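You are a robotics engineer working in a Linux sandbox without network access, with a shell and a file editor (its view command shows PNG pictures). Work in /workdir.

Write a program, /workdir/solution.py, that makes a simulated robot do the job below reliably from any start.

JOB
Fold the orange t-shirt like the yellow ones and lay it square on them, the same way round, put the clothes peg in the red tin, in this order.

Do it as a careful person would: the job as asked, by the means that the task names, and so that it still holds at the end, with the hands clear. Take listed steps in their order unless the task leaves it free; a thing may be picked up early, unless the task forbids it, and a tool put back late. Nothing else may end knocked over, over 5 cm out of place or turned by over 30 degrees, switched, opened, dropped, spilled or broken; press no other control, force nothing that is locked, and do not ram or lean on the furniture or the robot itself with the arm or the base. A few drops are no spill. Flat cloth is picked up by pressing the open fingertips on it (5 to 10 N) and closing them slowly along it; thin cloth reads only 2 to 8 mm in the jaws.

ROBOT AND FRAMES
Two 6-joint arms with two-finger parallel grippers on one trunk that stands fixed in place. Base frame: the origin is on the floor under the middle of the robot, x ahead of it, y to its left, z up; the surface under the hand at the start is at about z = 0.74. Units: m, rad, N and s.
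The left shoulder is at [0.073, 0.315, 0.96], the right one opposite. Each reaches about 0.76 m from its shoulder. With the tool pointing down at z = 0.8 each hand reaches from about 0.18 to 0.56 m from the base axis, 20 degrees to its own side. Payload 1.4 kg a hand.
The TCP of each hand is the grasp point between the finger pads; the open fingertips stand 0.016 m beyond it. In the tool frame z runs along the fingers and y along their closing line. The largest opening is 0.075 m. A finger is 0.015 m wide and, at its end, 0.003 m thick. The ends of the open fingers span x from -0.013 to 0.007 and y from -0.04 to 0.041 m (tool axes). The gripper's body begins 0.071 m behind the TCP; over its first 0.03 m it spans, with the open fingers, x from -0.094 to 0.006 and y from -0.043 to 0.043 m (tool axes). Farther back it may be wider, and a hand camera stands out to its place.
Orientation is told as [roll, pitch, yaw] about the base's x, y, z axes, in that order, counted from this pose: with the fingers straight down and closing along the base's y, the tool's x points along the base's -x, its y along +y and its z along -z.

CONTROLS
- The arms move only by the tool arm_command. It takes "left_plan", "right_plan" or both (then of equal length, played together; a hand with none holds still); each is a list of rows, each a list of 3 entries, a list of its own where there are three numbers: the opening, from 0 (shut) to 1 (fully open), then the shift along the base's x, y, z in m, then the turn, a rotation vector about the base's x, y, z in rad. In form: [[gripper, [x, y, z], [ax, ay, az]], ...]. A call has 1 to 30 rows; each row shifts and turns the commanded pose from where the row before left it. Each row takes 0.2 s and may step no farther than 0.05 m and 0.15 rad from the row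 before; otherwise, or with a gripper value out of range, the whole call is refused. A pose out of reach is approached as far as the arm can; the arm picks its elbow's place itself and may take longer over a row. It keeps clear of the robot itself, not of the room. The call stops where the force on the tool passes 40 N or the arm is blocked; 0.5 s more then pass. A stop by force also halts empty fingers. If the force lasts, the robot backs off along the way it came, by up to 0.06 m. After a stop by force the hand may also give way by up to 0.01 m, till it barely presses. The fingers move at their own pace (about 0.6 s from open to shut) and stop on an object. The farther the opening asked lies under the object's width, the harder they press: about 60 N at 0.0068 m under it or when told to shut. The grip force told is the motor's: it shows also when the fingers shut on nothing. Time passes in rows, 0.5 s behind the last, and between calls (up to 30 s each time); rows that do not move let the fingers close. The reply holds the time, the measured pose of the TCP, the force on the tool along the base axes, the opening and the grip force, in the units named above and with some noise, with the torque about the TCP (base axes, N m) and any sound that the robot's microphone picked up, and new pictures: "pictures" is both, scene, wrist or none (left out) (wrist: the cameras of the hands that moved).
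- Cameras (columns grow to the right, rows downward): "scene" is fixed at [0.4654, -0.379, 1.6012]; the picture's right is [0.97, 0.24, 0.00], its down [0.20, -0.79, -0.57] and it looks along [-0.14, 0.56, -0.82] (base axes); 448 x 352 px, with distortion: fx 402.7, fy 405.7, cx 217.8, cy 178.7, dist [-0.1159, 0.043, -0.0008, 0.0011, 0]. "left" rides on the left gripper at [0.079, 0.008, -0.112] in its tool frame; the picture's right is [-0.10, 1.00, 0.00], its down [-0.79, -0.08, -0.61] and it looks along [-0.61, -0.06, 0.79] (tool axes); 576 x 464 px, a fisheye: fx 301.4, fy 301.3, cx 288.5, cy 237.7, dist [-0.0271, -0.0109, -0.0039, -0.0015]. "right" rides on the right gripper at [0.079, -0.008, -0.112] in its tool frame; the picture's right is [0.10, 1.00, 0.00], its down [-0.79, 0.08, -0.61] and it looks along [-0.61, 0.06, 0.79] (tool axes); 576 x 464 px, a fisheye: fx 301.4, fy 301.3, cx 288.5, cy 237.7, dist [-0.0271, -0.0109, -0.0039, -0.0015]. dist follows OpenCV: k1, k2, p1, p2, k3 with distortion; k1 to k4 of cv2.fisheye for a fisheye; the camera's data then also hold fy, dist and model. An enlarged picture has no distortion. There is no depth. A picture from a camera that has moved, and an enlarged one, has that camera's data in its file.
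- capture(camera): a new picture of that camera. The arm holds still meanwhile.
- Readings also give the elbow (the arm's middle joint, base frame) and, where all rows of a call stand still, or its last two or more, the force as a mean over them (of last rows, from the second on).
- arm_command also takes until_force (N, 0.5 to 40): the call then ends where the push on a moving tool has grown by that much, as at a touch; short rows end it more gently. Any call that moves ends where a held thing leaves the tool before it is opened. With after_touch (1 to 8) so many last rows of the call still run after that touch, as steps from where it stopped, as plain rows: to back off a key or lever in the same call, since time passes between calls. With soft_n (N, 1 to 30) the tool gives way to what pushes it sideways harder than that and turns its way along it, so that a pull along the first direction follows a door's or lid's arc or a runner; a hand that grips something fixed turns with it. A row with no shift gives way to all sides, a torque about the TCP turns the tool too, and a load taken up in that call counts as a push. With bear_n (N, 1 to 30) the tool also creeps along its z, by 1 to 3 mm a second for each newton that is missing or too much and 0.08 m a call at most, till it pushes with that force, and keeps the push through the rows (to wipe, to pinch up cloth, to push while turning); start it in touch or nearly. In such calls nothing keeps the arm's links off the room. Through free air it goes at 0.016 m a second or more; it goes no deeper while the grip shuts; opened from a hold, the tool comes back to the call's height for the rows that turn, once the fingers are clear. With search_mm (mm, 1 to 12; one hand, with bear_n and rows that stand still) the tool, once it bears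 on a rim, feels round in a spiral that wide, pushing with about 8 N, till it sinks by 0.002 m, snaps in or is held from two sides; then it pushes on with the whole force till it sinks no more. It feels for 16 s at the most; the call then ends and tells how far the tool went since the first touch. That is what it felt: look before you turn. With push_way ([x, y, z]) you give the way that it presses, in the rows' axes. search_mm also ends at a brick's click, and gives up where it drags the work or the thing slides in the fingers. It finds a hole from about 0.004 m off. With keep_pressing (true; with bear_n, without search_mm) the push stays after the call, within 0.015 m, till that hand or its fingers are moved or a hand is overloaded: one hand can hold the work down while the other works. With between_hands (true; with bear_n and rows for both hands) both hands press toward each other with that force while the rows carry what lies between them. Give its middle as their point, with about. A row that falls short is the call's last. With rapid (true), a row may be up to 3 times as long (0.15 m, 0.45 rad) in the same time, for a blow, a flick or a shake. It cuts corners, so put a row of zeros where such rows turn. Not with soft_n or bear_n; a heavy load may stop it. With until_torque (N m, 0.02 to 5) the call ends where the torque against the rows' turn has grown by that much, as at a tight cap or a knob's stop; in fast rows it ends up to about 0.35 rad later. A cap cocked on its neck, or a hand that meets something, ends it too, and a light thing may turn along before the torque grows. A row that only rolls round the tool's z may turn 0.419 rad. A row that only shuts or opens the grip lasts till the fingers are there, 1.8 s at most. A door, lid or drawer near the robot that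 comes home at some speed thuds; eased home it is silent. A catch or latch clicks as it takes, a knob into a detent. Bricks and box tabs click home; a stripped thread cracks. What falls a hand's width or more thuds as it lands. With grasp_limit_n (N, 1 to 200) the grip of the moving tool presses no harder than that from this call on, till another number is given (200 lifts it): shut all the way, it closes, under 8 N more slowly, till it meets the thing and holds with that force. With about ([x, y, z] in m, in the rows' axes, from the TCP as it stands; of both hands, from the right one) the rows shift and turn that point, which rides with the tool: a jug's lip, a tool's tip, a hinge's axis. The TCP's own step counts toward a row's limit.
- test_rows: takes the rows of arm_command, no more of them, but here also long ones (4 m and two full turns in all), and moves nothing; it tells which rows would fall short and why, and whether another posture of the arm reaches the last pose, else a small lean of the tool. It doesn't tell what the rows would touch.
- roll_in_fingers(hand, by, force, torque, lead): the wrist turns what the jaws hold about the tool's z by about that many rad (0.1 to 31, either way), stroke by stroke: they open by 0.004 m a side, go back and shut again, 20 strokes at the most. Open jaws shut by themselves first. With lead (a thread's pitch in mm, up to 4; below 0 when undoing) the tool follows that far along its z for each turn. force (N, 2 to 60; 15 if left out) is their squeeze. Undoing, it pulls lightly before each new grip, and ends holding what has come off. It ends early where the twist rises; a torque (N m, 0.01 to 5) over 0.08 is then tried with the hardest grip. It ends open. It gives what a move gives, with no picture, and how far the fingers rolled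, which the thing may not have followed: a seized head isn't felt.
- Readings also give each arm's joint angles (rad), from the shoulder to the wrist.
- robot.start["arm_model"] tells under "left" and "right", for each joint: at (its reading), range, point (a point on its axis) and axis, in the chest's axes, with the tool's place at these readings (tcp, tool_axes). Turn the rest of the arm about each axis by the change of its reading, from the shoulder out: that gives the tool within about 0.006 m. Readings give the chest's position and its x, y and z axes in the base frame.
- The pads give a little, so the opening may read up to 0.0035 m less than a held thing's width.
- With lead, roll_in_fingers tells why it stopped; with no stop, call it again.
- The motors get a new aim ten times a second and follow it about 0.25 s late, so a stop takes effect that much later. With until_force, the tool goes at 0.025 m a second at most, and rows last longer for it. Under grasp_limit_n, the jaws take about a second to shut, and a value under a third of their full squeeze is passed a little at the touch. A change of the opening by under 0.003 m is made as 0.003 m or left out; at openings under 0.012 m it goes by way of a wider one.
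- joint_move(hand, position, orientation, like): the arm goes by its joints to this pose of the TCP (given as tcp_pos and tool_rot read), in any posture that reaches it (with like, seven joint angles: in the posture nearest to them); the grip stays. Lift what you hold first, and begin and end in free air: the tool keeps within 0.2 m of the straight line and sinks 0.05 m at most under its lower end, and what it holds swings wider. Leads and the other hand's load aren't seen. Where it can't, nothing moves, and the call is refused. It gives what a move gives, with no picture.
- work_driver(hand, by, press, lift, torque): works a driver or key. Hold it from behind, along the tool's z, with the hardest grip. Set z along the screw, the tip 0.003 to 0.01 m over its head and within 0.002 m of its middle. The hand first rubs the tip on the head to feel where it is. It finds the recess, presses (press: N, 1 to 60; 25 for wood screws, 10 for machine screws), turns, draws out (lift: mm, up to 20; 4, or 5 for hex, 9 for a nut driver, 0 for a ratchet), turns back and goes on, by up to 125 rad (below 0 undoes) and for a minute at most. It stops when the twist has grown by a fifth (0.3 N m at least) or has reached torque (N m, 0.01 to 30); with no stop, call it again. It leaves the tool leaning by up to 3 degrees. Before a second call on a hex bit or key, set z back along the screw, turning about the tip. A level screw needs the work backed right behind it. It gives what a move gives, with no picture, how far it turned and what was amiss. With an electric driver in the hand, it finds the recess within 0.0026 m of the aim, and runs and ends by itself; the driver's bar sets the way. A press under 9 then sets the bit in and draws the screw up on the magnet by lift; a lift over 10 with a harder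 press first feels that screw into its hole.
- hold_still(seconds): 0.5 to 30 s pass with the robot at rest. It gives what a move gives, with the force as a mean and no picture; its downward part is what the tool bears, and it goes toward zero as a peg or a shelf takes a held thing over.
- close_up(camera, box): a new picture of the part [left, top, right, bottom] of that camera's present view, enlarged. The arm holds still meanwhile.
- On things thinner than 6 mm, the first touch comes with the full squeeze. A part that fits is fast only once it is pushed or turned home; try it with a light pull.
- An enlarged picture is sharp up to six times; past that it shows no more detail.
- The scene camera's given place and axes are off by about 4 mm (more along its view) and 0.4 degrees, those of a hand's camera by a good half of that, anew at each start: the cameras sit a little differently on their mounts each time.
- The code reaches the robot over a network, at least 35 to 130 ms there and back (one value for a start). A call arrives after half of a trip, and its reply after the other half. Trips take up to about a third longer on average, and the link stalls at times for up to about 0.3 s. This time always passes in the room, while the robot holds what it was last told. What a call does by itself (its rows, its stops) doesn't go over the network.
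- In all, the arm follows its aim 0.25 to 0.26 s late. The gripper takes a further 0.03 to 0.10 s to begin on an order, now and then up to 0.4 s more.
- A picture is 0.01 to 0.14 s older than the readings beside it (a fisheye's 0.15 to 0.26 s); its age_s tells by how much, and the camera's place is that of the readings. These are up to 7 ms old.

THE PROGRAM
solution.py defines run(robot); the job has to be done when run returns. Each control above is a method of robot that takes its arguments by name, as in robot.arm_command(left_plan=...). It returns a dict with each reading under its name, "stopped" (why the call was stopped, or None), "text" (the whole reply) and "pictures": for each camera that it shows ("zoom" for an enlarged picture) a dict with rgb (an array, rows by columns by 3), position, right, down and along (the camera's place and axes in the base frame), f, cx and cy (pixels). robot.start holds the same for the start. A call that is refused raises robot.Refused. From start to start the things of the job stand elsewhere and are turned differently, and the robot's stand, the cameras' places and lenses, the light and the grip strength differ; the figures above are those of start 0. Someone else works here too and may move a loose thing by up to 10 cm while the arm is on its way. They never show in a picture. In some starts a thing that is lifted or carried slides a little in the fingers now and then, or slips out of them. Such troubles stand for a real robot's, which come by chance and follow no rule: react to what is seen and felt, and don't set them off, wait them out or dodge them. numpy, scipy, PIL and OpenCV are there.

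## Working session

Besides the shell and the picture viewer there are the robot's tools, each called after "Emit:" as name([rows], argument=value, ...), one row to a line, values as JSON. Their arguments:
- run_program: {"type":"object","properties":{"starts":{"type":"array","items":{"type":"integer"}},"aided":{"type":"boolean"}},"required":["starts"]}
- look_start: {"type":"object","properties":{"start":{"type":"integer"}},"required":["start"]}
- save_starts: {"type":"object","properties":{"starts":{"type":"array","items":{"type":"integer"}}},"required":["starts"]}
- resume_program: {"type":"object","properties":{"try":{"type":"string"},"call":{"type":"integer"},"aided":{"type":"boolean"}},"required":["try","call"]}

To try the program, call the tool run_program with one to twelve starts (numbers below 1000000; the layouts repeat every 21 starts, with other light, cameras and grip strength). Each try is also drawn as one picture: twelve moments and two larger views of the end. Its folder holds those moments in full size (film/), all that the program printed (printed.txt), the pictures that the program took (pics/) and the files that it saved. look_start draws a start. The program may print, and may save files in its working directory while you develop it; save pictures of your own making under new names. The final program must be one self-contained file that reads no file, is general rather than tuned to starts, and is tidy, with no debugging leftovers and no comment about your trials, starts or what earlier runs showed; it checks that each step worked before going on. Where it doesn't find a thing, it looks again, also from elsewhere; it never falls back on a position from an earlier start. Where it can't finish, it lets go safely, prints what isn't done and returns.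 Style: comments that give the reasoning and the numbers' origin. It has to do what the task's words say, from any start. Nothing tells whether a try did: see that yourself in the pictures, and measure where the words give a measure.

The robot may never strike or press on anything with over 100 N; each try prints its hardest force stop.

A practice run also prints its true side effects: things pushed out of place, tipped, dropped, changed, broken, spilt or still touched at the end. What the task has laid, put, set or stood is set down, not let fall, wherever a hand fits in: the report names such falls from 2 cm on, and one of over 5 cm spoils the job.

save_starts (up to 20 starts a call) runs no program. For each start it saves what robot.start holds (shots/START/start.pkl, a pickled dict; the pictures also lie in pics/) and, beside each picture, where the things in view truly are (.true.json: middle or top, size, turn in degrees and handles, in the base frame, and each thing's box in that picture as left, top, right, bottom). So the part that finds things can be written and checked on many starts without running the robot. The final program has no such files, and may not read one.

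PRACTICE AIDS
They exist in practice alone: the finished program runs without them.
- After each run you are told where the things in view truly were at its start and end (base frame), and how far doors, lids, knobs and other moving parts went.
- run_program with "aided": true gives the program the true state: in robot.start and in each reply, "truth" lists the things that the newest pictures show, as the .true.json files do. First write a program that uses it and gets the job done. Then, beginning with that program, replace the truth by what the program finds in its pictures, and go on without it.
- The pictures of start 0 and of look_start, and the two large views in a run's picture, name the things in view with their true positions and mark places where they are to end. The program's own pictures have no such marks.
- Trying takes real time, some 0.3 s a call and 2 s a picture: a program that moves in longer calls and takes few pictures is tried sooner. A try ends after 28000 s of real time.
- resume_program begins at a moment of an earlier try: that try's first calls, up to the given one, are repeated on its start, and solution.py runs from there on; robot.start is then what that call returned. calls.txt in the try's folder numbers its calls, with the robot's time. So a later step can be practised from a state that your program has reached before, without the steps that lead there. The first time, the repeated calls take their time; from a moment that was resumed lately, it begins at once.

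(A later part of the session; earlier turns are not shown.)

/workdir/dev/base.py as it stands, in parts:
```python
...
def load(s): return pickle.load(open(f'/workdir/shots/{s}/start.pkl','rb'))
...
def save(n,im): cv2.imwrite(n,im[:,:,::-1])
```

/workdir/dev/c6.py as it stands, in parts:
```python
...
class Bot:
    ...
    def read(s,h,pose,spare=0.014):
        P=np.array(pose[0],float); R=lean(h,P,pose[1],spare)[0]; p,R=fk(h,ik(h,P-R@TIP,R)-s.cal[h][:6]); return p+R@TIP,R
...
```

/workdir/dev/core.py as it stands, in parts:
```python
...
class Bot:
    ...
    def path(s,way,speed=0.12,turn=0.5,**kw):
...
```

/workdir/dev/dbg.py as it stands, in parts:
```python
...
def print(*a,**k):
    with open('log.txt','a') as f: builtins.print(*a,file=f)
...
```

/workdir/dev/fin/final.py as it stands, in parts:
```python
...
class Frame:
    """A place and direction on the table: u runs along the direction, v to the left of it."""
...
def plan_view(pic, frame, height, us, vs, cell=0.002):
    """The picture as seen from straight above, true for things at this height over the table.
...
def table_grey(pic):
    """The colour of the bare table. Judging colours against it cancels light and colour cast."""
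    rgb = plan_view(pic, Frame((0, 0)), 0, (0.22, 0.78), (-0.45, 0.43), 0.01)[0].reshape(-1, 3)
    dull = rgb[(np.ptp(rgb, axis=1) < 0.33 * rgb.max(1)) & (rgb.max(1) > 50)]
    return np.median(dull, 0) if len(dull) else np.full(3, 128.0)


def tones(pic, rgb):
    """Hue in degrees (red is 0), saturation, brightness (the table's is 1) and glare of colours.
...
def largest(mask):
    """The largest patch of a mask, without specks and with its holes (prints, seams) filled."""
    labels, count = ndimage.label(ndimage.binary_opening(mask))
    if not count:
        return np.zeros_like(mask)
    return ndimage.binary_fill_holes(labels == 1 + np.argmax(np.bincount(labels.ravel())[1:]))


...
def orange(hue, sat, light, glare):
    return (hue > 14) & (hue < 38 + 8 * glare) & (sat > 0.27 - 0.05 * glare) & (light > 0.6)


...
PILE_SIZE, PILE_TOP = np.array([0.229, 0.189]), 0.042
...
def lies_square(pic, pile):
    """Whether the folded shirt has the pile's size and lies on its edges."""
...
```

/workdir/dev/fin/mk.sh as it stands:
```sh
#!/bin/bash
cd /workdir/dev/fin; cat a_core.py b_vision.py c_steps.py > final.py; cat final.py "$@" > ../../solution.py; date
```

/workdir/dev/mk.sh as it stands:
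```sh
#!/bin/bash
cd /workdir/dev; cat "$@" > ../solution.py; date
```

Emit:
run_program(starts=[476,497,518,467,488,461,465,464,457,475,458,462], aided=true)

```text
start 476: the program ran to its end; ended at 175 s after 86 calls; force stops 0; side effects: none; picture: runs/040_start476/film.png
truly, at the start (base frame, m): orange t-shirt middle [0.44, -0.134, 0.742], its own corners (two of the hem, then the upper outer ends) [[0.183, -0.01, 0.742], [0.241, -0.338, 0.742], [0.597, -0.362, 0.743], [0.509, 0.134, 0.743]], the middle of its top edge [0.64, -0.099, 0.742], 100% lying open; clothes peg middle [0.482, 0.249, 0.747], turned -134.0 degrees; peg tin top [0.688, 0.339, 0.744], turned -56.0 degrees; folded yellow t-shirt middle [0.278, 0.315, 0.771], turned -79.0 degrees; folded yellow t-shirt middle [0.292, 0.315, 0.75], turned -81.0 degrees; red tin middle [0.688, 0.339, 0.76], turned -56.0 degrees
truly, at the end (base frame, m): orange t-shirt middle [0.287, 0.311, 0.796], its own corners (two of the hem, then the upper outer ends) [[0.375, 0.353, 0.791], [0.384, 0.318, 0.788], [0.332, 0.331, 0.792], [0.342, 0.265, 0.808]], the middle of its top edge [0.394, 0.324, 0.787], 25% lying open; clothes peg middle [0.482, 0.249, 0.747], turned -134.0 degrees; peg tin top [0.688, 0.339, 0.744], turned -56.0 degrees; gable with a hole middle [0.245, -0.535, 0.777], turned 0.0 degrees; porch post middle [0.24, -0.475, 0.764], turned -90.0 degrees; porch post middle [0.32, -0.475, 0.764], turned -90.0 degrees; long plain log middle [0.245, -0.595, 0.75], turned 0.0 degrees; long green log middle [0.245, -0.645, 0.75], turned 0.0 degrees; long plain log middle [0.245, -0.695, 0.75], turned 0.0 degrees; plain gable middle [0.425, -0.535, 0.777], turned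 0.0 degrees; chimney middle [0.42, -0.475, 0.759], turned -90.0 degrees; long green log middle [0.425, -0.595, 0.75], turned 0.0 degrees; long plain log middle [0.245, -0.745, 0.75], turned 0.0 degrees; long plain log middle [0.425, -0.645, 0.75], turned 0.0 degrees; long plain log middle [0.425, -0.695, 0.75], turned 0.0 degrees; folded yellow t-shirt middle [0.278, 0.315, 0.771], turned -79.0 degrees
Stopped: the folded shirt does not lie square on the pile.
Not done: fold the orange t-shirt and lay it square on the yellow ones; put the clothes peg in the red tin.

start 497: the program ran to its end; ended at 208 s after 110 calls; force stops 0; side effects: none; picture: runs/040_start497/film.png
truly, at the start (base frame, m): orange t-shirt middle [0.44, -0.134, 0.742], its own corners (two of the hem, then the upper outer ends) [[0.183, -0.01, 0.742], [0.241, -0.338, 0.742], [0.597, -0.362, 0.743], [0.509, 0.134, 0.743]], the middle of its top edge [0.64, -0.099, 0.742], 100% lying open; clothes peg middle [0.482, 0.249, 0.747], turned -134.0 degrees; peg tin top [0.688, 0.339, 0.744], turned -56.0 degrees; folded yellow t-shirt middle [0.278, 0.315, 0.771], turned -79.0 degrees; folded yellow t-shirt middle [0.292, 0.315, 0.75], turned -81.0 degrees; porch post middle [0.32, -0.475, 0.764], turned -90.0 degrees; porch post middle [0.24, -0.475, 0.764], turned -90.0 degrees; chimney middle [0.42, -0.475, 0.759], turned -90.0 degrees
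truly, at the end (base frame, m): orange t-shirt middle [0.282, 0.316, 0.795], its own corners (two of the hem, then the upper outer ends) [[0.372, 0.388, 0.793], [0.397, 0.309, 0.792], [0.317, 0.359, 0.793], [0.334, 0.267, 0.797]], the middle of its top edge [0.391, 0.331, 0.792], 27% lying open; clothes peg middle [0.689, 0.34, 0.751], turned -86.0 degrees; peg tin top [0.688, 0.339, 0.744], turned -56.0 degrees; gable with a hole middle [0.245, -0.535, 0.777], turned 0.0 degrees; porch post middle [0.24, -0.475, 0.764], turned -90.0 degrees; porch post middle [0.32, -0.475, 0.764], turned -90.0 degrees; long plain log middle [0.245, -0.595, 0.75], turned 0.0 degrees; long green log middle [0.245, -0.645, 0.75], turned 0.0 degrees; long plain log middle [0.245, -0.695, 0.75], turned 0.0 degrees; plain gable middle [0.425, -0.535, 0.777], turned 0.0 degrees; chimney middle [0.42, -0.475, 0.759], turned -90.0 degrees; long green log middle [0.425, -0.595, 0.75], turned 0.0 degrees; long plain log middle [0.245, -0.745, 0.75], turned 0.0 degrees; long plain log middle [0.425, -0.645, 0.75], turned 0.0 degrees; long plain log middle [0.425, -0.695, 0.75], turned 0.0 degrees; long plain log middle [0.425, -0.745, 0.75], turned 0.0 degrees
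The shirt is on the pile and the peg is in the tin.

start 518: the program ran to its end; ended at 206 s after 111 calls; force stops 0; side effects: none; picture: runs/040_start518/film.png
truly, at the start (base frame, m): orange t-shirt middle [0.44, -0.134, 0.742], its own corners (two of the hem, then the upper outer ends) [[0.183, -0.01, 0.742], [0.241, -0.338, 0.742], [0.597, -0.362, 0.743], [0.509, 0.134, 0.743]], the middle of its top edge [0.64, -0.099, 0.742], 100% lying open; clothes peg middle [0.482, 0.249, 0.747], turned -134.0 degrees; peg tin top [0.688, 0.339, 0.744], turned -56.0 degrees; folded yellow t-shirt middle [0.278, 0.315, 0.771], turned -79.0 degrees; folded yellow t-shirt middle [0.292, 0.315, 0.75], turned -81.0 degrees; red tin middle [0.688, 0.339, 0.76], turned -56.0 degrees; porch post middle [0.32, -0.475, 0.764], turned -90.0 degrees; porch post middle [0.24, -0.475, 0.764], turned -90.0 degrees; chimney middle [0.42, -0.475, 0.759], turned -90.0 degrees
truly, at the end (base frame, m): orange t-shirt middle [0.281, 0.311, 0.795], its own corners (two of the hem, then the upper outer ends) [[0.372, 0.364, 0.79], [0.395, 0.312, 0.787], [0.324, 0.322, 0.795], [0.333, 0.259, 0.798]], the middle of its top edge [0.391, 0.32, 0.79], 26% lying open; clothes peg middle [0.696, 0.349, 0.751], turned -77.0 degrees; peg tin top [0.688, 0.339, 0.744], turned -56.0 degrees; gable with a hole middle [0.245, -0.535, 0.777], turned 0.0 degrees; porch post middle [0.24, -0.475, 0.764], turned -90.0 degrees; porch post middle [0.32, -0.475, 0.764], turned -90.0 degrees; long plain log middle [0.245, -0.595, 0.75], turned 0.0 degrees; long green log middle [0.245, -0.645, 0.75], turned 0.0 degrees; long plain log middle [0.245, -0.695, 0.75],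 turned 0.0 degrees; plain gable middle [0.425, -0.535, 0.777], turned 0.0 degrees; chimney middle [0.42, -0.475, 0.759], turned -90.0 degrees; long green log middle [0.425, -0.595, 0.75], turned 0.0 degrees; long plain log middle [0.245, -0.745, 0.75], turned 0.0 degrees; long plain log middle [0.425, -0.645, 0.75], turned 0.0 degrees; long plain log middle [0.425, -0.695, 0.75], turned 0.0 degrees; folded yellow t-shirt middle [0.278, 0.315, 0.771], turned -79.0 degrees
The shirt is on the pile and the peg is in the tin.

start 467: the program ran to its end; ended at 217 s after 110 calls; force stops 0; side effects: none; picture: runs/040_start467/film.png
truly, at the start (base frame, m): orange t-shirt middle [0.446, -0.208, 0.742], its own corners (two of the hem, then the upper outer ends) [[0.185, -0.092, 0.742], [0.253, -0.418, 0.742], [0.61, -0.431, 0.743], [0.507, 0.063, 0.743]], the middle of its top edge [0.645, -0.166, 0.742], 100% lying open; clothes peg middle [0.502, 0.163, 0.747], turned -103.0 degrees; peg tin top [0.635, 0.218, 0.744], turned -68.0 degrees; folded yellow t-shirt middle [0.286, 0.307, 0.771], turned -95.0 degrees; folded yellow t-shirt middle [0.295, 0.294, 0.75], turned -98.0 degrees
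truly, at the end (base frame, m): orange t-shirt middle [0.279, 0.307, 0.795], its own corners (two of the hem, then the upper outer ends) [[0.383, 0.346, 0.79], [0.381, 0.293, 0.787], [0.322, 0.329, 0.79], [0.31, 0.239, 0.799]], the middle of its top edge [0.386, 0.293, 0.789], 26% lying open; clothes peg middle [0.645, 0.223, 0.751], turned -93.0 degrees; peg tin top [0.635, 0.218, 0.744], turned -68.0 degrees; porch post middle [0.24, -0.575, 0.764], turned -90.0 degrees; porch post middle [0.32, -0.575, 0.764], turned -90.0 degrees; gable with a hole middle [0.245, -0.635, 0.777], turned 0.0 degrees; chimney middle [0.42, -0.575, 0.759], turned -90.0 degrees; long plain log middle [0.245, -0.695, 0.75], turned 0.0 degrees; plain gable middle [0.425, -0.635, 0.777], turned 0.0 degrees; long green log middle [0.245, -0.745, 0.75], turned 0.0 degrees; long green log middle [0.425, -0.695, 0.75], turned 0.0 degrees; long plain log middle [0.245, -0.795, 0.75], turned 0.0 degrees; long plain log middle [0.425, -0.745, 0.75], turned 0.0 degrees; folded yellow t-shirt middle [0.286, 0.307, 0.771], turned -95.0 degrees; folded yellow t-shirt middle [0.295, 0.294, 0.75], turned -98.0 degrees; long plain log middle [0.245, -0.845, 0.75], turned 0.0 degrees
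The shirt is on the pile and the peg is in the tin.

start 488: the program ran to its end; ended at 232 s after 119 calls; force stops 0; side effects: none; picture: runs/040_start488/film.png
truly, at the start (base frame, m): orange t-shirt middle [0.446, -0.208, 0.742], its own corners (two of the hem, then the upper outer ends) [[0.185, -0.092, 0.742], [0.253, -0.418, 0.742], [0.61, -0.431, 0.743], [0.507, 0.063, 0.743]], the middle of its top edge [0.645, -0.166, 0.742], 100% lying open; clothes peg middle [0.502, 0.163, 0.747], turned -103.0 degrees; peg tin top [0.635, 0.218, 0.744], turned -68.0 degrees; folded yellow t-shirt middle [0.286, 0.307, 0.771], turned -95.0 degrees; folded yellow t-shirt middle [0.295, 0.294, 0.75], turned -98.0 degrees; red tin middle [0.635, 0.218, 0.76], turned -68.0 degrees
truly, at the end (base frame, m): orange t-shirt middle [0.286, 0.302, 0.795], its own corners (two of the hem, then the upper outer ends) [[0.4, 0.372, 0.787], [0.395, 0.268, 0.788], [0.336, 0.307, 0.786], [0.318, 0.239, 0.796]], the middle of its top edge [0.393, 0.294, 0.787], 27% lying open; clothes peg middle [0.642, 0.221, 0.751], turned -82.0 degrees; peg tin top [0.635, 0.218, 0.744], turned -68.0 degrees; porch post middle [0.24, -0.575, 0.764], turned -90.0 degrees; porch post middle [0.32, -0.575, 0.764], turned -90.0 degrees; gable with a hole middle [0.245, -0.635, 0.777], turned 0.0 degrees; chimney middle [0.42, -0.575, 0.759], turned -90.0 degrees; long plain log middle [0.245, -0.695, 0.75], turned 0.0 degrees; plain gable middle [0.425, -0.635, 0.777], turned 0.0 degrees; long green log middle [0.245, -0.745, 0.75], turned 0.0 degrees; long green log middle [0.425, -0.695, 0.75], turned 0.0 degrees; long plain log middle [0.245, -0.795, 0.75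], turned 0.0 degrees; long plain log middle [0.425, -0.745, 0.75], turned 0.0 degrees; folded yellow t-shirt middle [0.286, 0.307, 0.771], turned -95.0 degrees; folded yellow t-shirt middle [0.295, 0.294, 0.75], turned -98.0 degrees; long plain log middle [0.245, -0.845, 0.75], turned 0.0 degrees
The shirt is on the pile and the peg is in the tin.

start 461: the program ran to its end; ended at 221 s after 111 calls; force stops 0; side effects: none; picture: runs/040_start461/film.png
truly, at the start (base frame, m): orange t-shirt middle [0.44, -0.065, 0.742], its own corners (two of the hem, then the upper outer ends) [[0.18, 0.052, 0.742], [0.246, -0.274, 0.742], [0.603, -0.289, 0.743], [0.502, 0.205, 0.743]], the middle of its top edge [0.639, -0.024, 0.742], 100% lying open; clothes peg middle [0.495, 0.338, 0.747], turned -110.0 degrees; peg tin top [0.62, 0.365, 0.744], turned -119.0 degrees; folded yellow t-shirt middle [0.29, 0.401, 0.771], turned -78.0 degrees; folded yellow t-shirt middle [0.304, 0.402, 0.75], turned -81.0 degrees
truly, at the end (base frame, m): orange t-shirt middle [0.283, 0.401, 0.794], its own corners (two of the hem, then the upper outer ends) [[0.373, 0.464, 0.786], [0.38, 0.414, 0.79], [0.329, 0.417, 0.788], [0.329, 0.34, 0.796]], the middle of its top edge [0.393, 0.412, 0.789], 27% lying open; clothes peg middle [0.629, 0.358, 0.751], turned -96.0 degrees; peg tin top [0.62, 0.365, 0.744], turned -119.0 degrees; gable with a hole middle [0.245, -0.535, 0.777], turned 0.0 degrees; porch post middle [0.24, -0.475, 0.764], turned -90.0 degrees; porch post middle [0.32, -0.475, 0.764], turned -90.0 degrees; long plain log middle [0.245, -0.595, 0.75], turned 0.0 degrees; long green log middle [0.245, -0.645, 0.75], turned 0.0 degrees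; plain gable middle [0.425, -0.535, 0.777], turned 0.0 degrees; chimney middle [0.42, -0.475, 0.759], turned -90.0 degrees; long plain log middle [0.245, -0.695, 0.75], turned 0.0 degrees; long green log middle [0.425, -0.595, 0.75], turned 0.0 degrees; long plain log middle [0.425, -0.645, 0.75], turned 0.0 degrees; long plain log middle [0.245, -0.745, 0.75], turned 0.0 degrees; folded yellow t-shirt middle [0.29, 0.401, 0.771], turned -78.0 degrees; long plain log middle [0.425, -0.695, 0.75], turned 0.0 degrees
The shirt is on the pile and the peg is in the tin.

start 465: the program ran to its end; ended at 223 s after 111 calls; force stops 0; side effects: none; picture: runs/040_start465/film.png
truly, at the start (base frame, m): orange t-shirt middle [0.41, -0.187, 0.742], its own corners (two of the hem, then the upper outer ends) [[0.176, -0.024, 0.742], [0.181, -0.357, 0.742], [0.529, -0.437, 0.742], [0.521, 0.067, 0.743]], the middle of its top edge [0.613, -0.184, 0.742], 100% lying open; clothes peg middle [0.474, 0.278, 0.747], turned -90.0 degrees; peg tin top [0.592, 0.255, 0.744], turned -65.0 degrees; folded yellow t-shirt middle [0.292, 0.279, 0.771], turned -79.0 degrees; folded yellow t-shirt middle [0.305, 0.279, 0.75], turned -82.0 degrees
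truly, at the end (base frame, m): orange t-shirt middle [0.295, 0.279, 0.796], its own corners (two of the hem, then the upper outer ends) [[0.379, 0.306, 0.796], [0.375, 0.296, 0.803], [0.344, 0.298, 0.793], [0.35, 0.233, 0.803]], the middle of its top edge [0.394, 0.287, 0.784], 25% lying open; clothes peg middle [0.606, 0.261, 0.751], turned -78.0 degrees; peg tin top [0.592, 0.255, 0.744], turned -65.0 degrees; porch post middle [0.24, -0.575, 0.764], turned -90.0 degrees; porch post middle [0.32, -0.575, 0.764], turned -90.0 degrees; gable with a hole middle [0.245, -0.635, 0.777], turned 0.0 degrees; long plain log middle [0.245, -0.695, 0.75], turned 0.0 degrees; chimney middle [0.42, -0.575, 0.759], turned -90.0 degrees; plain gable middle [0.425, -0.635, 0.777], turned 0.0 degrees; long green log middle [0.245, -0.745, 0.75], turned 0.0 degrees; long green log middle [0.425, -0.695, 0.75], turned 0.0 degrees; long plain log middle [0.245, -0.795, 0.75], turned 0.0 degrees; long plain log middle [0.425, -0.745, 0.75], turned 0.0 degrees; long plain log middle [0.245, -0.845, 0.75], turned 0.0 degrees; folded yellow t-shirt middle [0.292, 0.279, 0.771], turned -79.0 degrees; long plain log middle [0.425, -0.795, 0.75], turned 0.0 degrees
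The shirt is on the pile and the peg is in the tin.

start 464: the program ran to its end; ended at 221 s after 113 calls; force stops 0; side effects: none; picture: runs/040_start464/film.png
truly, at the start (base frame, m): orange t-shirt middle [0.44, -0.093, 0.742], its own corners (two of the hem, then the upper outer ends) [[0.171, 0.002, 0.742], [0.264, -0.318, 0.742], [0.621, -0.303, 0.743], [0.479, 0.181, 0.743]], the middle of its top edge [0.635, -0.036, 0.742], 100% lying open; clothes peg middle [0.53, 0.397, 0.747], turned 87.0 degrees; peg tin top [0.693, 0.199, 0.744], turned -83.0 degrees; folded yellow t-shirt middle [0.284, 0.352, 0.771], turned -89.0 degrees; folded yellow t-shirt middle [0.295, 0.344, 0.75], turned -92.0 degrees
truly, at the end (base frame, m): orange t-shirt middle [0.28, 0.353, 0.795], its own corners (two of the hem, then the upper outer ends) [[0.395, 0.397, 0.792], [0.384, 0.339, 0.791], [0.324, 0.378, 0.786], [0.311, 0.289, 0.796]], the middle of its top edge [0.386, 0.353, 0.794], 26% lying open; clothes peg middle [0.713, 0.185, 0.751], turned 79.0 degrees; peg tin top [0.693, 0.199, 0.744], turned -83.0 degrees; porch post middle [0.24, -0.525, 0.764], turned -90.0 degrees; gable with a hole middle [0.245, -0.585, 0.777], turned 0.0 degrees; porch post middle [0.32, -0.525, 0.764], turned -90.0 degrees; long plain log middle [0.245, -0.645, 0.75], turned 0.0 degrees; long green log middle [0.245, -0.695, 0.75], turned 0.0 degrees; chimney middle [0.42, -0.525, 0.759], turned -90.0 degrees; plain gable middle [0.425, -0.585, 0.777], turned 0.0 degrees; long plain log middle [0.245, -0.745, 0.75], turned 0.0 degrees; long green log middle [0.425, -0.645, 0.75], turned 0.0 degrees; folded yellow t-shirt middle [0.284, 0.352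, 0.771], turned -89.0 degrees; long plain log middle [0.425, -0.695, 0.75], turned 0.0 degrees; long plain log middle [0.245, -0.795, 0.75], turned 0.0 degrees; folded yellow t-shirt middle [0.295, 0.344, 0.75], turned -92.0 degrees
The shirt is on the pile and the peg is in the tin.

start 457: the program ran to its end; ended at 212 s after 110 calls; force stops 0; side effects: none; picture: runs/040_start457/film.png
truly, at the start (base frame, m): orange t-shirt middle [0.456, -0.087, 0.742], its own corners (two of the hem, then the upper outer ends) [[0.193, 0.024, 0.742], [0.268, -0.301, 0.742], [0.624, -0.307, 0.743], [0.511, 0.185, 0.743]], the middle of its top edge [0.654, -0.041, 0.742], 100% lying open; clothes peg middle [0.477, 0.303, 0.747], turned -110.0 degrees; peg tin top [0.59, 0.252, 0.744], turned -64.0 degrees; folded yellow t-shirt middle [0.28, 0.427, 0.771], turned -88.0 degrees; folded yellow t-shirt middle [0.291, 0.42, 0.75], turned -91.0 degrees
truly, at the end (base frame, m): orange t-shirt middle [0.281, 0.432, 0.797], its own corners (two of the hem, then the upper outer ends) [[0.391, 0.481, 0.795], [0.375, 0.42, 0.798], [0.335, 0.429, 0.794], [0.322, 0.374, 0.81]], the middle of its top edge [0.39, 0.46, 0.795], 26% lying open; clothes peg middle [0.599, 0.256, 0.751], turned -81.0 degrees; peg tin top [0.59, 0.252, 0.744], turned -64.0 degrees; gable with a hole middle [0.245, -0.535, 0.777], turned 0.0 degrees; porch post middle [0.24, -0.475, 0.764], turned -90.0 degrees; long plain log middle [0.245, -0.595, 0.75], turned 0.0 degrees; porch post middle [0.32, -0.475, 0.764], turned -90.0 degrees; long green log middle [0.245, -0.645, 0.75], turned 0.0 degrees; long plain log middle [0.245, -0.695, 0.75], turned 0.0 degrees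; plain gable middle [0.425, -0.535, 0.777], turned 0.0 degrees; chimney middle [0.42, -0.475, 0.759], turned -90.0 degrees; folded yellow t-shirt middle [0.28, 0.427, 0.771], turned -88.0 degrees; long green log middle [0.425, -0.595, 0.75], turned 0.0 degrees; long plain log middle [0.245, -0.745, 0.75], turned 0.0 degrees; folded yellow t-shirt middle [0.291, 0.42, 0.75], turned -91.0 degrees; long plain log middle [0.425, -0.645, 0.75], turned 0.0 degrees
The shirt is on the pile and the peg is in the tin.

start 475: the program ran to its end; ended at 210 s after 111 calls; force stops 0; side effects: clothes peg was let fall 3 cm into its place; picture: runs/040_start475/film.png
truly, at the start (base frame, m): orange t-shirt middle [0.562, -0.14, 0.742], its own corners (two of the hem, then the upper outer ends) [[0.348, 0.049, 0.742], [0.315, -0.283, 0.742], [0.652, -0.402, 0.743], [0.701, 0.1, 0.743]], the middle of its top edge [0.764, -0.159, 0.742], 100% lying open; clothes peg middle [0.548, 0.263, 0.747], turned -92.0 degrees; peg tin top [0.697, 0.346, 0.744], turned -128.0 degrees; folded yellow t-shirt middle [0.364, 0.279, 0.771], turned -85.0 degrees; folded yellow t-shirt middle [0.377, 0.275, 0.75], turned -88.0 degrees
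truly, at the end (base frame, m): orange t-shirt middle [0.365, 0.274, 0.795], its own corners (two of the hem, then the upper outer ends) [[0.439, 0.325, 0.791], [0.465, 0.252, 0.786], [0.41, 0.289, 0.787], [0.428, 0.225, 0.804]], the middle of its top edge [0.482, 0.281, 0.779], 27% lying open; clothes peg middle [0.706, 0.344, 0.751], turned -103.0 degrees; peg tin top [0.697, 0.346, 0.744], turned -128.0 degrees; porch post middle [0.34, -0.525, 0.764], turned -90.0 degrees; gable with a hole middle [0.345, -0.585, 0.777], turned 0.0 degrees; long plain log middle [0.345, -0.645, 0.75], turned 0.0 degrees; porch post middle [0.42, -0.525, 0.764], turned -90.0 degrees; long green log middle [0.345, -0.695, 0.75], turned 0.0 degrees; long plain log middle [0.345, -0.745, 0.75], turned 0.0 degrees; chimney middle [0.52, -0.525, 0.759], turned -90.0 degrees; plain gable middle [0.525, -0.585, 0.777], turned 0.0 degrees; long plain log middle [0.345, -0.795, 0.75], turned 0.0 degrees; long plain log middle [0.525, -0.695, 0.75], turned 0.0 degrees; folded yellow t-shirt middle [0.364, 0.279, 0.771], turned -85.0 degrees; long plain log middle [0.525, -0.745, 0.75], turned 0.0 degrees; folded yellow t-shirt middle [0.377, 0.275, 0.75], turned -88.0 degrees
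The shirt is on the pile and the peg is in the tin.

start 458: the program ran to its end; ended at 227 s after 122 calls; force stops 0; side effects: none; picture: runs/040_start458/film.png
truly, at the start (base frame, m): orange t-shirt middle [0.501, -0.162, 0.742], its own corners (two of the hem, then the upper outer ends) [[0.261, -0.008, 0.742], [0.279, -0.34, 0.742], [0.629, -0.408, 0.743], [0.602, 0.096, 0.743]], the middle of its top edge [0.704, -0.151, 0.742], 100% lying open; clothes peg middle [0.557, 0.347, 0.747], turned -110.0 degrees; peg tin top [0.752, 0.306, 0.744], turned -78.0 degrees; folded yellow t-shirt middle [0.34, 0.304, 0.771], turned -101.0 degrees; folded yellow t-shirt middle [0.348, 0.291, 0.75], turned -104.0 degrees
truly, at the end (base frame, m): orange t-shirt middle [0.331, 0.305, 0.794], its own corners (two of the hem, then the upper outer ends) [[0.437, 0.313, 0.79], [0.418, 0.264, 0.788], [0.402, 0.33, 0.798], [0.371, 0.251, 0.798]], the middle of its top edge [0.446, 0.296, 0.786], 28% lying open; clothes peg middle [0.763, 0.311, 0.751], turned -82.0 degrees; peg tin top [0.752, 0.306, 0.744], turned -78.0 degrees; porch post middle [0.29, -0.525, 0.764], turned -90.0 degrees; gable with a hole middle [0.295, -0.585, 0.777], turned 0.0 degrees; porch post middle [0.37, -0.525, 0.764], turned -90.0 degrees; long plain log middle [0.295, -0.645, 0.75], turned 0.0 degrees; long green log middle [0.295, -0.695, 0.75], turned 0.0 degrees; long plain log middle [0.295, -0.745, 0.75], turned 0.0 degrees; chimney middle [0.47, -0.525, 0.759], turned -90.0 degrees; plain gable middle [0.475, -0.585, 0.777], turned 0.0 degrees; long green log middle [0.475, -0.645, 0.75], turned 0.0 degrees; long plain log middle [0.295, -0.795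, 0.75], turned 0.0 degrees; long plain log middle [0.475, -0.695, 0.75], turned 0.0 degrees; folded yellow t-shirt middle [0.34, 0.304, 0.771], turned -101.0 degrees; long plain log middle [0.475, -0.745, 0.75], turned 0.0 degrees
The shirt is on the pile and the peg is in the tin.

start 462: the program ran to its end; ended at 208 s after 112 calls; force stops 0; side effects: none; picture: runs/040_start462/film.png
truly, at the start (base frame, m): orange t-shirt middle [0.459, -0.08, 0.742], its own corners (two of the hem, then the upper outer ends) [[0.212, 0.061, 0.742], [0.246, -0.27, 0.742], [0.599, -0.319, 0.743], [0.547, 0.182, 0.743]], the middle of its top edge [0.661, -0.06, 0.742], 100% lying open; clothes peg middle [0.518, 0.334, 0.747], turned -96.0 degrees; peg tin top [0.615, 0.255, 0.744], turned -107.0 degrees; folded yellow t-shirt middle [0.304, 0.364, 0.771], turned -80.0 degrees; folded yellow t-shirt middle [0.318, 0.364, 0.75], turned -83.0 degrees
truly, at the end (base frame, m): orange t-shirt middle [0.302, 0.366, 0.795], its own corners (two of the hem, then the upper outer ends) [[0.395, 0.423, 0.791], [0.388, 0.366, 0.789], [0.361, 0.381, 0.797], [0.361, 0.317, 0.805]], the middle of its top edge [0.416, 0.391, 0.786], 27% lying open; clothes peg middle [0.632, 0.25, 0.751], turned -106.0 degrees; peg tin top [0.615, 0.255, 0.744], turned -107.0 degrees; gable with a hole middle [0.245, -0.535, 0.777], turned 0.0 degrees; porch post middle [0.24, -0.475, 0.764], turned -90.0 degrees; porch post middle [0.32, -0.475, 0.764], turned -90.0 degrees; long plain log middle [0.245, -0.595, 0.75], turned 0.0 degrees; long green log middle [0.245, -0.645, 0.75], turned 0.0 degrees; plain gable middle [0.425, -0.535, 0.777], turned 0.0 degrees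; long plain log middle [0.245, -0.695, 0.75], turned 0.0 degrees; chimney middle [0.42, -0.475, 0.759], turned -90.0 degrees; long green log middle [0.425, -0.595, 0.75], turned 0.0 degrees; long plain log middle [0.425, -0.645, 0.75], turned 0.0 degrees; long plain log middle [0.245, -0.745, 0.75], turned 0.0 degrees; long plain log middle [0.425, -0.695, 0.75], turned 0.0 degrees; folded yellow t-shirt middle [0.304, 0.364, 0.771], turned -80.0 degrees
The shirt is on the pile and the peg is in the tin.
```

```bash
cd /workdir/dev/fin; grep -n -A32 "^def lies_square" b_vision.py; grep -n "fit_pile\|lies_square\|plate_overlap\|fit_strip" /workdir/runs/040_start476/log.txt; python3 - <<'E'
from PIL import Image,ImageDraw
import glob
P=sorted(glob.glob('/workdir/runs/040_start476/pics/*.png'))[-7:]
print(P)
P=[p for p in P if 'left' in p][-3:]
W=Image.new('RGB',(576*3,464))
for i,p in enumerate(P): W.paste(Image.open(p).convert('RGB'),(i*576,0))
W.save('/workdir/dev/o476.png')
E
```

```text
246:def lies_square(pic, pile):
247-    """Whether the folded shirt has the pile's size and lies on its edges."""
248-    rgb, u, v = plan_view(pic, pile, PILE_TOP + 0.015, (-0.2, 0.2), (-0.2, 0.2))
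249-    mask = largest(orange(*tones(pic, rgb)))
250-    if not mask.any():
251-        return False
252-    # The 1st and 99th percentiles pass over the collar's tips; they span 98 % of a rectangle.
253-    edges = np.percentile([u[mask], v[mask]], [1, 99], axis=1) / 0.98
254-    misses = np.r_[edges[0] + PILE_SIZE / 2, edges[1] - PILE_SIZE / 2, edges[1] - edges[0] - PILE_SIZE]
255-    return abs(misses).max() < 0.025 + 0.01     # the job's limit, and what the measure may be off by
256-
257-
258-def peg_in_tin(pic, tin):
259-    """Whether the peg shows through the tin's opening, with no part of it out over the rim."""
260-    rgb, u, v = plan_view(pic, tin, TIN.height, (-0.11, 0.11), (-0.09, 0.09), 0.001)
261-    hue, sat, light, glare = tones(pic, rgb)
262-    # Inside the tin the wood may lie in shade, and is tinged by the red walls.
263-    mask = (hue > 18) & (hue < 60) & (sat > 0.15) & (light > 0.8) | glare & (sat < 0.2)
264-    labels = ndimage.label(ndimage.binary_opening(mask))[0]
265-    within = (abs(u) < TIN.length / 2) & (abs(v) < TIN.width / 2)
266-    inside = np.bincount(labels[within], minlength=labels.max() + 1)[1:] * 1e-6
267-    whole = np.bincount(labels.ravel())[1:] * 1e-6
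268-    # The near wall may hide most of the peg.
269-    return ((inside > 0.25 * PEG.length * PEG.width) & (inside > 0.95 * whole)).any()
270-
271-
272-# ---------------------------------------------------------------------------------- calibration
273-
274-# The usual size of the errors, in the order of corrected(). The joints' add up to the 2 to 6 degrees
275-# by which a hand is off, most of it in the soft wrist; the mount's are 2 mm and a quarter degree.
276-USUAL_ERRORS = np.r_[np.radians([0.45, 0.7, 0.8, 1.3, 1.3, 2.3]), [0.002] * 3, [0.004] * 3]
277-
278-
33:   fit_pile F(0.297,0.322,13.2) m=0.07
35:   fit_pile F(0.288,0.310,11.5) m=0.08
37:   fit_strip (F(0.265,0.031,-16.8), np.float64(0.4462910776767181), np.float64(0.1700989661257574))
38:   plate_overlap 0.012710837457566099
45:   fit_pile F(0.297,0.322,13.8) m=0.07
58:   lies_square False
60:   lies_square False
['/workdir/runs/040_start476/pics/067_zoom.png', '/workdir/runs/040_start476/pics/071_left.png', '/workdir/runs/040_start476/pics/074_right.png', '/workdir/runs/040_start476/pics/083_zoom.png', '/workdir/runs/040_start476/pics/101_left.png', '/workdir/runs/040_start476/pics/104_left.png', '/workdir/runs/040_start476/pics/107_scene.png']
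```

View /workdir/dev/o476.png

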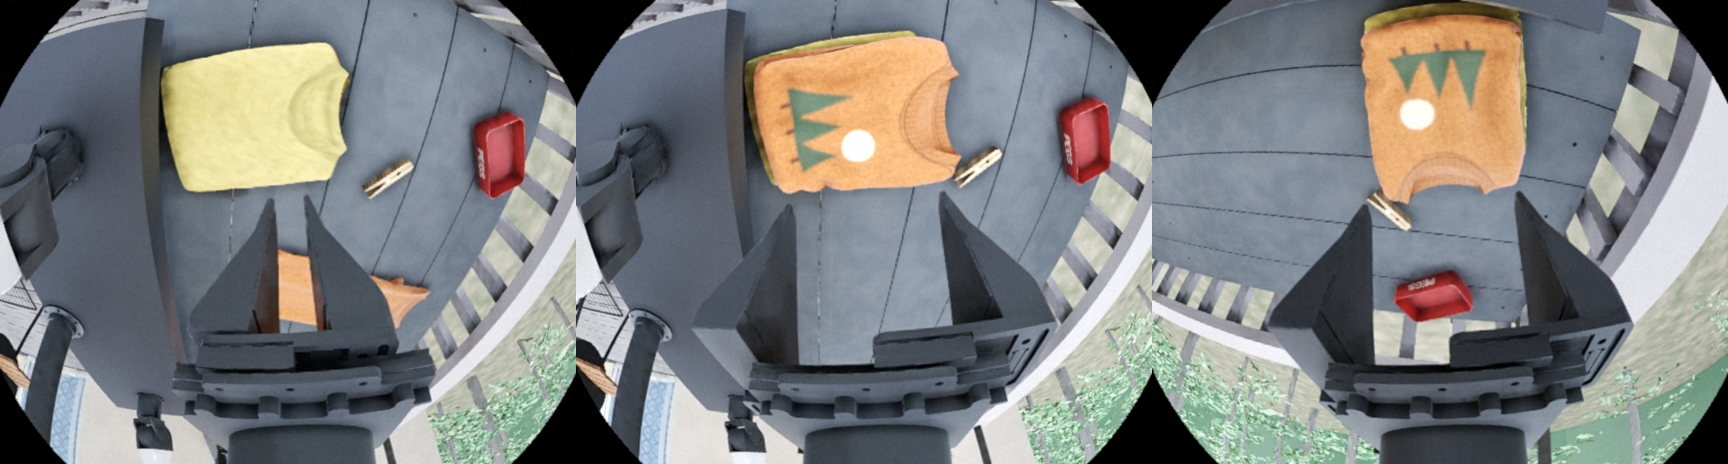

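```bash
cd /workdir/dev/fin; grep -n -A14 "^def plan_view" b_vision.py; grep -n -A8 "^def largest\|^def orange" b_vision.py; grep -n "largest(\|orange(" b_vision.py c_steps.py; python3 - <<'E'
import sys,pickle; sys.path.insert(0,'..')
from final import *
from base import save
K=dict(pickle.load(open('/workdir/runs/040_start476/kept.pkl','rb')))
ims=[]
for a in K['lies_square']:
    pic,pile=a[0],Frame(*a[1]['frame'])
    rgb,u,v=plan_view(pic,pile,PILE_TOP+0.015,(-0.2,0.2),(-0.2,0.2)); m=largest(orange(*tones(pic,rgb)))
    print((np.percentile([u[m],v[m]],[1,99],axis=1)/0.98*1e3).round())
    ims+= [rgb,np.dstack([m*255]*3).astype(np.uint8)]
save('../o.png',cv2.resize(np.hstack(ims),None,fx=1.5,fy=1.5))
E
```

```text
36:def plan_view(pic, frame, height, us, vs, cell=0.002):
37-    """The picture as seen from straight above, true for things at this height over the table.
38-
39-    Gives the colours (black where out of view) and each cell's u and v in the frame.
40-    """
41-    u, v = np.meshgrid(np.arange(*us, cell), np.arange(*vs, cell), indexing='ij')
42-    pixels = project(pic, frame.at(u[..., None], v[..., None], height)).astype(np.float32)
43-    return cv2.remap(pic['rgb'], pixels[..., 0], pixels[..., 1], cv2.INTER_LINEAR), u, v
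44-
45-
46-def table_grey(pic):
47-    """The colour of the bare table. Judging colours against it cancels light and colour cast."""
48-    rgb = plan_view(pic, Frame((0, 0)), 0, (0.22, 0.78), (-0.45, 0.43), 0.01)[0].reshape(-1, 3)
49-    dull = rgb[(np.ptp(rgb, axis=1) < 0.33 * rgb.max(1)) & (rgb.max(1) > 50)]
50-    return np.median(dull, 0) if len(dull) else np.full(3, 128.0)
62:def largest(mask):
63-    """The largest patch of a mask, without specks and with its holes (prints, seams) filled."""
64-    labels, count = ndimage.label(ndimage.binary_opening(mask))
65-    if not count:
66-        return np.zeros_like(mask)
67-    return ndimage.binary_fill_holes(labels == 1 + np.argmax(np.bincount(labels.ravel())[1:]))
68-
69-
70-# The limits of the colours enclose each thing's tones, in light and in shade, for all three cameras.
--
72:def orange(hue, sat, light, glare):
73-    return (hue > 14) & (hue < 38 + 8 * glare) & (sat > 0.27 - 0.05 * glare) & (light > 0.6)
74-
75-
76-def yellow_top(hue, sat, light, glare):
77-    """Yellow that faces the sky: the pile's sides are darker, and would widen its outline."""
78-    mask = (hue > 37) & (hue < 75 + 15 * glare) & (sat > 0.16 - 0.06 * glare) & (light > 0.9)
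79-    patch = largest(mask)
80-    if not patch.any():
b_vision.py:62:def largest(mask):
b_vision.py:72:def orange(hue, sat, light, glare):
b_vision.py:79:    patch = largest(mask)
b_vision.py:234:    mask = largest(orange(*tones(pic, rgb)))
b_vision.py:249:    mask = largest(orange(*tones(pic, rgb)))
b_vision.py:291:    mask = ndimage.binary_fill_holes(largest(orange(*tones(pic, rgb)) & ~hidden) | hidden & behind_tips)
[[-100.  -98.]
 [ 167.   82.]]
[[-100. -100.]
 [ 155.   82.]]
```

View /workdir/dev/o.png

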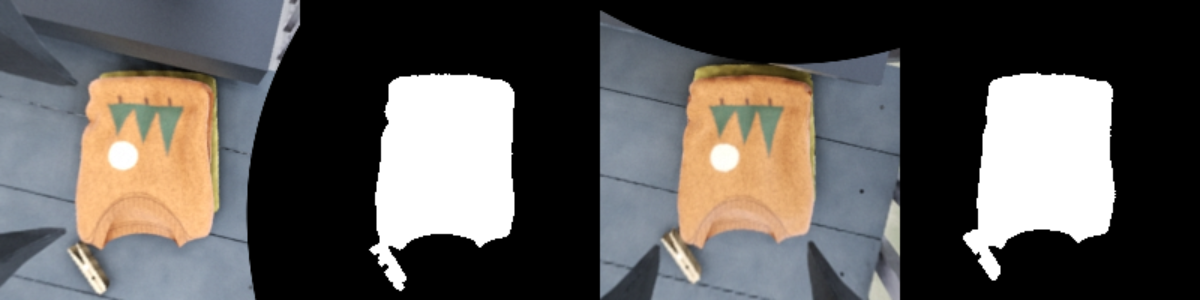

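```bash
cd /workdir/dev/fin; sed -n 226,246p b_vision.py; sed -n 280,300p b_vision.py; python3 q4.py 040 2>&1 | cut -c1-200
```

```text
        line = np.poly1d(np.polyfit(a, b, 1, w=weights))
        weights = 1 / np.hypot(1, (b - line(a)) / 0.003)    # bulges of over 3 mm count less
    return line


def fit_strip(pic, guess):
    """Frame (from the middle of the hem), length and width of the shirt with its sides folded under."""
    rgb, u, v = plan_view(pic, guess, 0.006, (-0.06, 0.52), (-0.2, 0.2))
    mask = largest(orange(*tones(pic, rgb)))
    right, left = (edge_line(mask, u, v, (0.03, 0.4), end) for end in (0, -1))
    if right is None:
        return None
    hem = edge_line(mask.T, v.T, u.T, (right(0) + 0.02, left(0) - 0.02), 0)
    if hem is None:
        return None
    middle = (right + left) / 2
    start = hem(middle(0))
    return guess.moved(start, middle(0), np.arctan(middle[1])), u[mask].max() - start, (left - right)(0.22)


def lies_square(pic, pile):
    """Rays, in the camera's axes, to where a hand's picture shows the shirt's edge on the table."""
    own = fisheye_rays(pic)
    rays = own @ np.array([pic[axis] for axis in AXES])
    rgb = cv2.GaussianBlur(pic['rgb'], (0, 0), 0.8)
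    # Edges made by the fingers, the gripper's body or the black corners are not the shirt's. They
    # are found where each ray passes the plane of the fingers' near side, 11 mm off their middle.
    tcp, R = forward(pic['hand'], pic['q'])
    lens, in_tool = (pic['position'] - tcp) @ R - TIP, rays @ R
    _, y, z = np.moveaxis(lens + in_tool * (0.011 - lens[0]) / np.minimum(in_tool[..., :1], -1e-3), -1, 0)
    behind_tips = z < 0.008
    hidden = behind_tips & (abs(y) < pic['width'] / 2 + 0.012 - 0.4 * z) | (z < -0.05) | (rgb.max(2) < 12)
    mask = ndimage.binary_fill_holes(largest(orange(*tones(pic, rgb)) & ~hidden) | hidden & behind_tips)
    edge = mask & ~ndimage.binary_erosion(mask, border_value=1)
    edge &= ~ndimage.binary_dilation(hidden, iterations=6)
    return own[edge & (rays[..., 2] < -0.4)][::6]   # flatter rays tell little about places on the table


def outline_distance(points, outline):
    sides, offsets = np.roll(outline, -1, 0) - outline, points[:, None] - outline
    share = np.clip((offsets * sides).sum(2) / (sides * sides).sum(1), 0, 1)
    return np.linalg.norm(offsets - share[..., None] * sides, axis=2).min(1)
040 457 - hem   18 -157  mid   15 -157  sh   22 -151  sun  307  -84  sunL  106 sunR   67  | packet L  106 R  -82 w  188 sunL  116 sunR   72
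040 458 - hem   16 -159  mid   14 -157  sh   22 -151  sun  302  -87  sunL  109 sunR   64  | packet L  102 R  -99 w  201 sunL  120 sunR   81
040 461 - hem   21 -160  mid   18 -155  sh   19 -154  sun  309  -92  sunL  111 sunR   62  | packet L   96 R  -90 w  186 sunL  123 sunR   63
040 462 - hem   20 -161  mid   18 -157  sh   22 -150  sun  307  -89  sunL  111 sunR   61  | packet L  101 R  -85 w  186 sunL  124 sunR   62
040 464 - hem   18 -159  mid   16 -160  sh   20 -156  sun  312  -88  sunL  108 sunR   68  | packet L   91 R  -90 w  181 sunL  112 sunR   69
040 465 - hem   22 -155  mid   22 -156  sh   26 -150  sun  311  -93  sunL  119 sunR   57  | packet L   89 R  -90 w  179 sunL  125 sunR   54
040 467 - hem   23 -152  mid   18 -153  sh   23 -148  sun  313  -89  sunL  112 sunR   59  | packet L   91 R  -92 w  183 sunL  126 sunR   57
040 475 - hem   25 -159  mid   23 -150  sh   27 -146  sun  303  -86  sunL  113 sunR   60  | packet L   93 R  -95 w  188 sunL  131 sunR   57
040 476 - hem   24 -145  mid   24 -145  sh   29 -137  sun  312  -83  sunL  112 sunR   54  | packet L   85 R -106 w  191 sunL  121 sunR   70
040 488 - hem   33 -152  mid   24 -149  sh   27 -145  sun  308  -88  sunL  115 sunR   57  | packet L  100 R  -97 w  197 sunL  135 sunR   62
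040 497 - hem   23 -157  mid   20 -151  sh   23 -145  sun  310  -90  sunL  113 sunR   55  | packet L   99 R  -87 w  186 sunL  132 sunR   54
040 518 - hem   26 -154  mid   20 -152  sh   24 -151  sun  308  -91  sunL  115 sunR   60  | packet L   88 R  -96 w  184 sunL  124 sunR   60
```

```bash
cd /workdir/dev/fin; cp b_vision.py b_vision_run39.py; python3 - <<'E'
s=open('b_vision.py').read()
a="""    mask = largest(orange(*tones(pic, rgb)))
    if not mask.any():
        return False
    # The 1st and 99th percentiles pass over the collar's tips; they span 98 % of a rectangle.
"""
b="""    # What is under 3 cm wide is left out: the peg, seen against the shirt's edge, has much its colour.
    mask = largest(ndimage.binary_opening(largest(orange(*tones(pic, rgb))), np.ones((15, 15))))
    if not mask.any():
        return False
    # The 1st and 99th percentiles pass over small bulges; they span 98 % of a rectangle.
"""
assert s.count(a)==1
open('b_vision.py','w').write(s.replace(a,b))
E
./mk.sh; python3 - <<'E'
import sys,pickle,glob,os; sys.path.insert(0,'..')
from final import *
from base import loadpic
def miss(pic,pile,op):
    rgb,u,v=plan_view(pic,pile,PILE_TOP+0.015,(-0.2,0.2),(-0.2,0.2)); m=largest(orange(*tones(pic,rgb)))
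    if op: m=largest(ndimage.binary_opening(m,np.ones((15,15))))
    if not m.any(): return np.full(6,99.)
    e=np.percentile([u[m],v[m]],[1,99],axis=1)/0.98
    return np.r_[e[0]+PILE_SIZE/2,e[1]-PILE_SIZE/2,e[1]-e[0]-PILE_SIZE]*1e3
R=[]
for d in sorted(glob.glob('/workdir/runs/0[34]*_start*')):
    if not os.path.exists(d+'/kept.pkl'): continue
    try: K=dict(pickle.load(open(d+'/kept.pkl','rb')))
    except Exception as e: continue
    for a in K.get('lies_square',[]):
        if len(a)<2: continue
        pic,pile=a[0],Frame(*a[1]['frame'])
        if 'grey' not in pic: pic['grey']=table_grey(pic)
        o,n=miss(pic,pile,0),miss(pic,pile,1); R.append(n)
        if max(abs(o).max(),abs(n).max())>22: print(d[-12:],o.round(),n.round(),lies_square(pic,pile))
R=np.array(R); print(len(R),R.mean(0).round(1),R.std(0).round(1),np.sort(abs(R).max(1))[-8:].round())
E
```

```text
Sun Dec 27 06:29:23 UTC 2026
031_start318 [ 12. -20.   6.   3.  -7.  23.] [ 15. -20.   4.   3. -11.  23.] True
031_start320 [ 15. -20.   6.   6.  -9.  25.] [ 17. -20.   4.   6. -13.  25.] True
031_start324 [  2. -20.  -6.  12.  -8.  31.] [  2. -20.  -6.  12.  -9.  31.] True
031_start328 [ -2. -26.  -2.  -9.  -0.  17.] [ -2. -26.  -4.  -9.  -2.  17.] True
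031_start329 [ 23.   1.   6.  -3. -17.  -3.] [ 23.   1.   4.  -3. -19.  -3.] True
031_start332 [ -2. -18.  -6.   6.  -5.  23.] [ -2. -16.  -8.   6.  -7.  22.] True
033_start350 [ 23.  -1.   4.   6. -19.   7.] [ 23.  -1.   2.   6. -21.   7.] True
040_start476 [ 15.  -3.  53. -13.  38.  -9.] [ 15.  -1.   6. -13.  -9. -11.] True
040_start476 [ 15.  -5.  41. -13.  26.  -7.] [ 15.  -1.   5. -13.  -9. -11.] True
85 [  6.8   0.9  -4.3  -3.5 -11.1  -4.4] [ 5.7  9.1  5.   6.8  4.1 11.2] [22. 22. 23. 23. 23. 25. 26. 31.]
```

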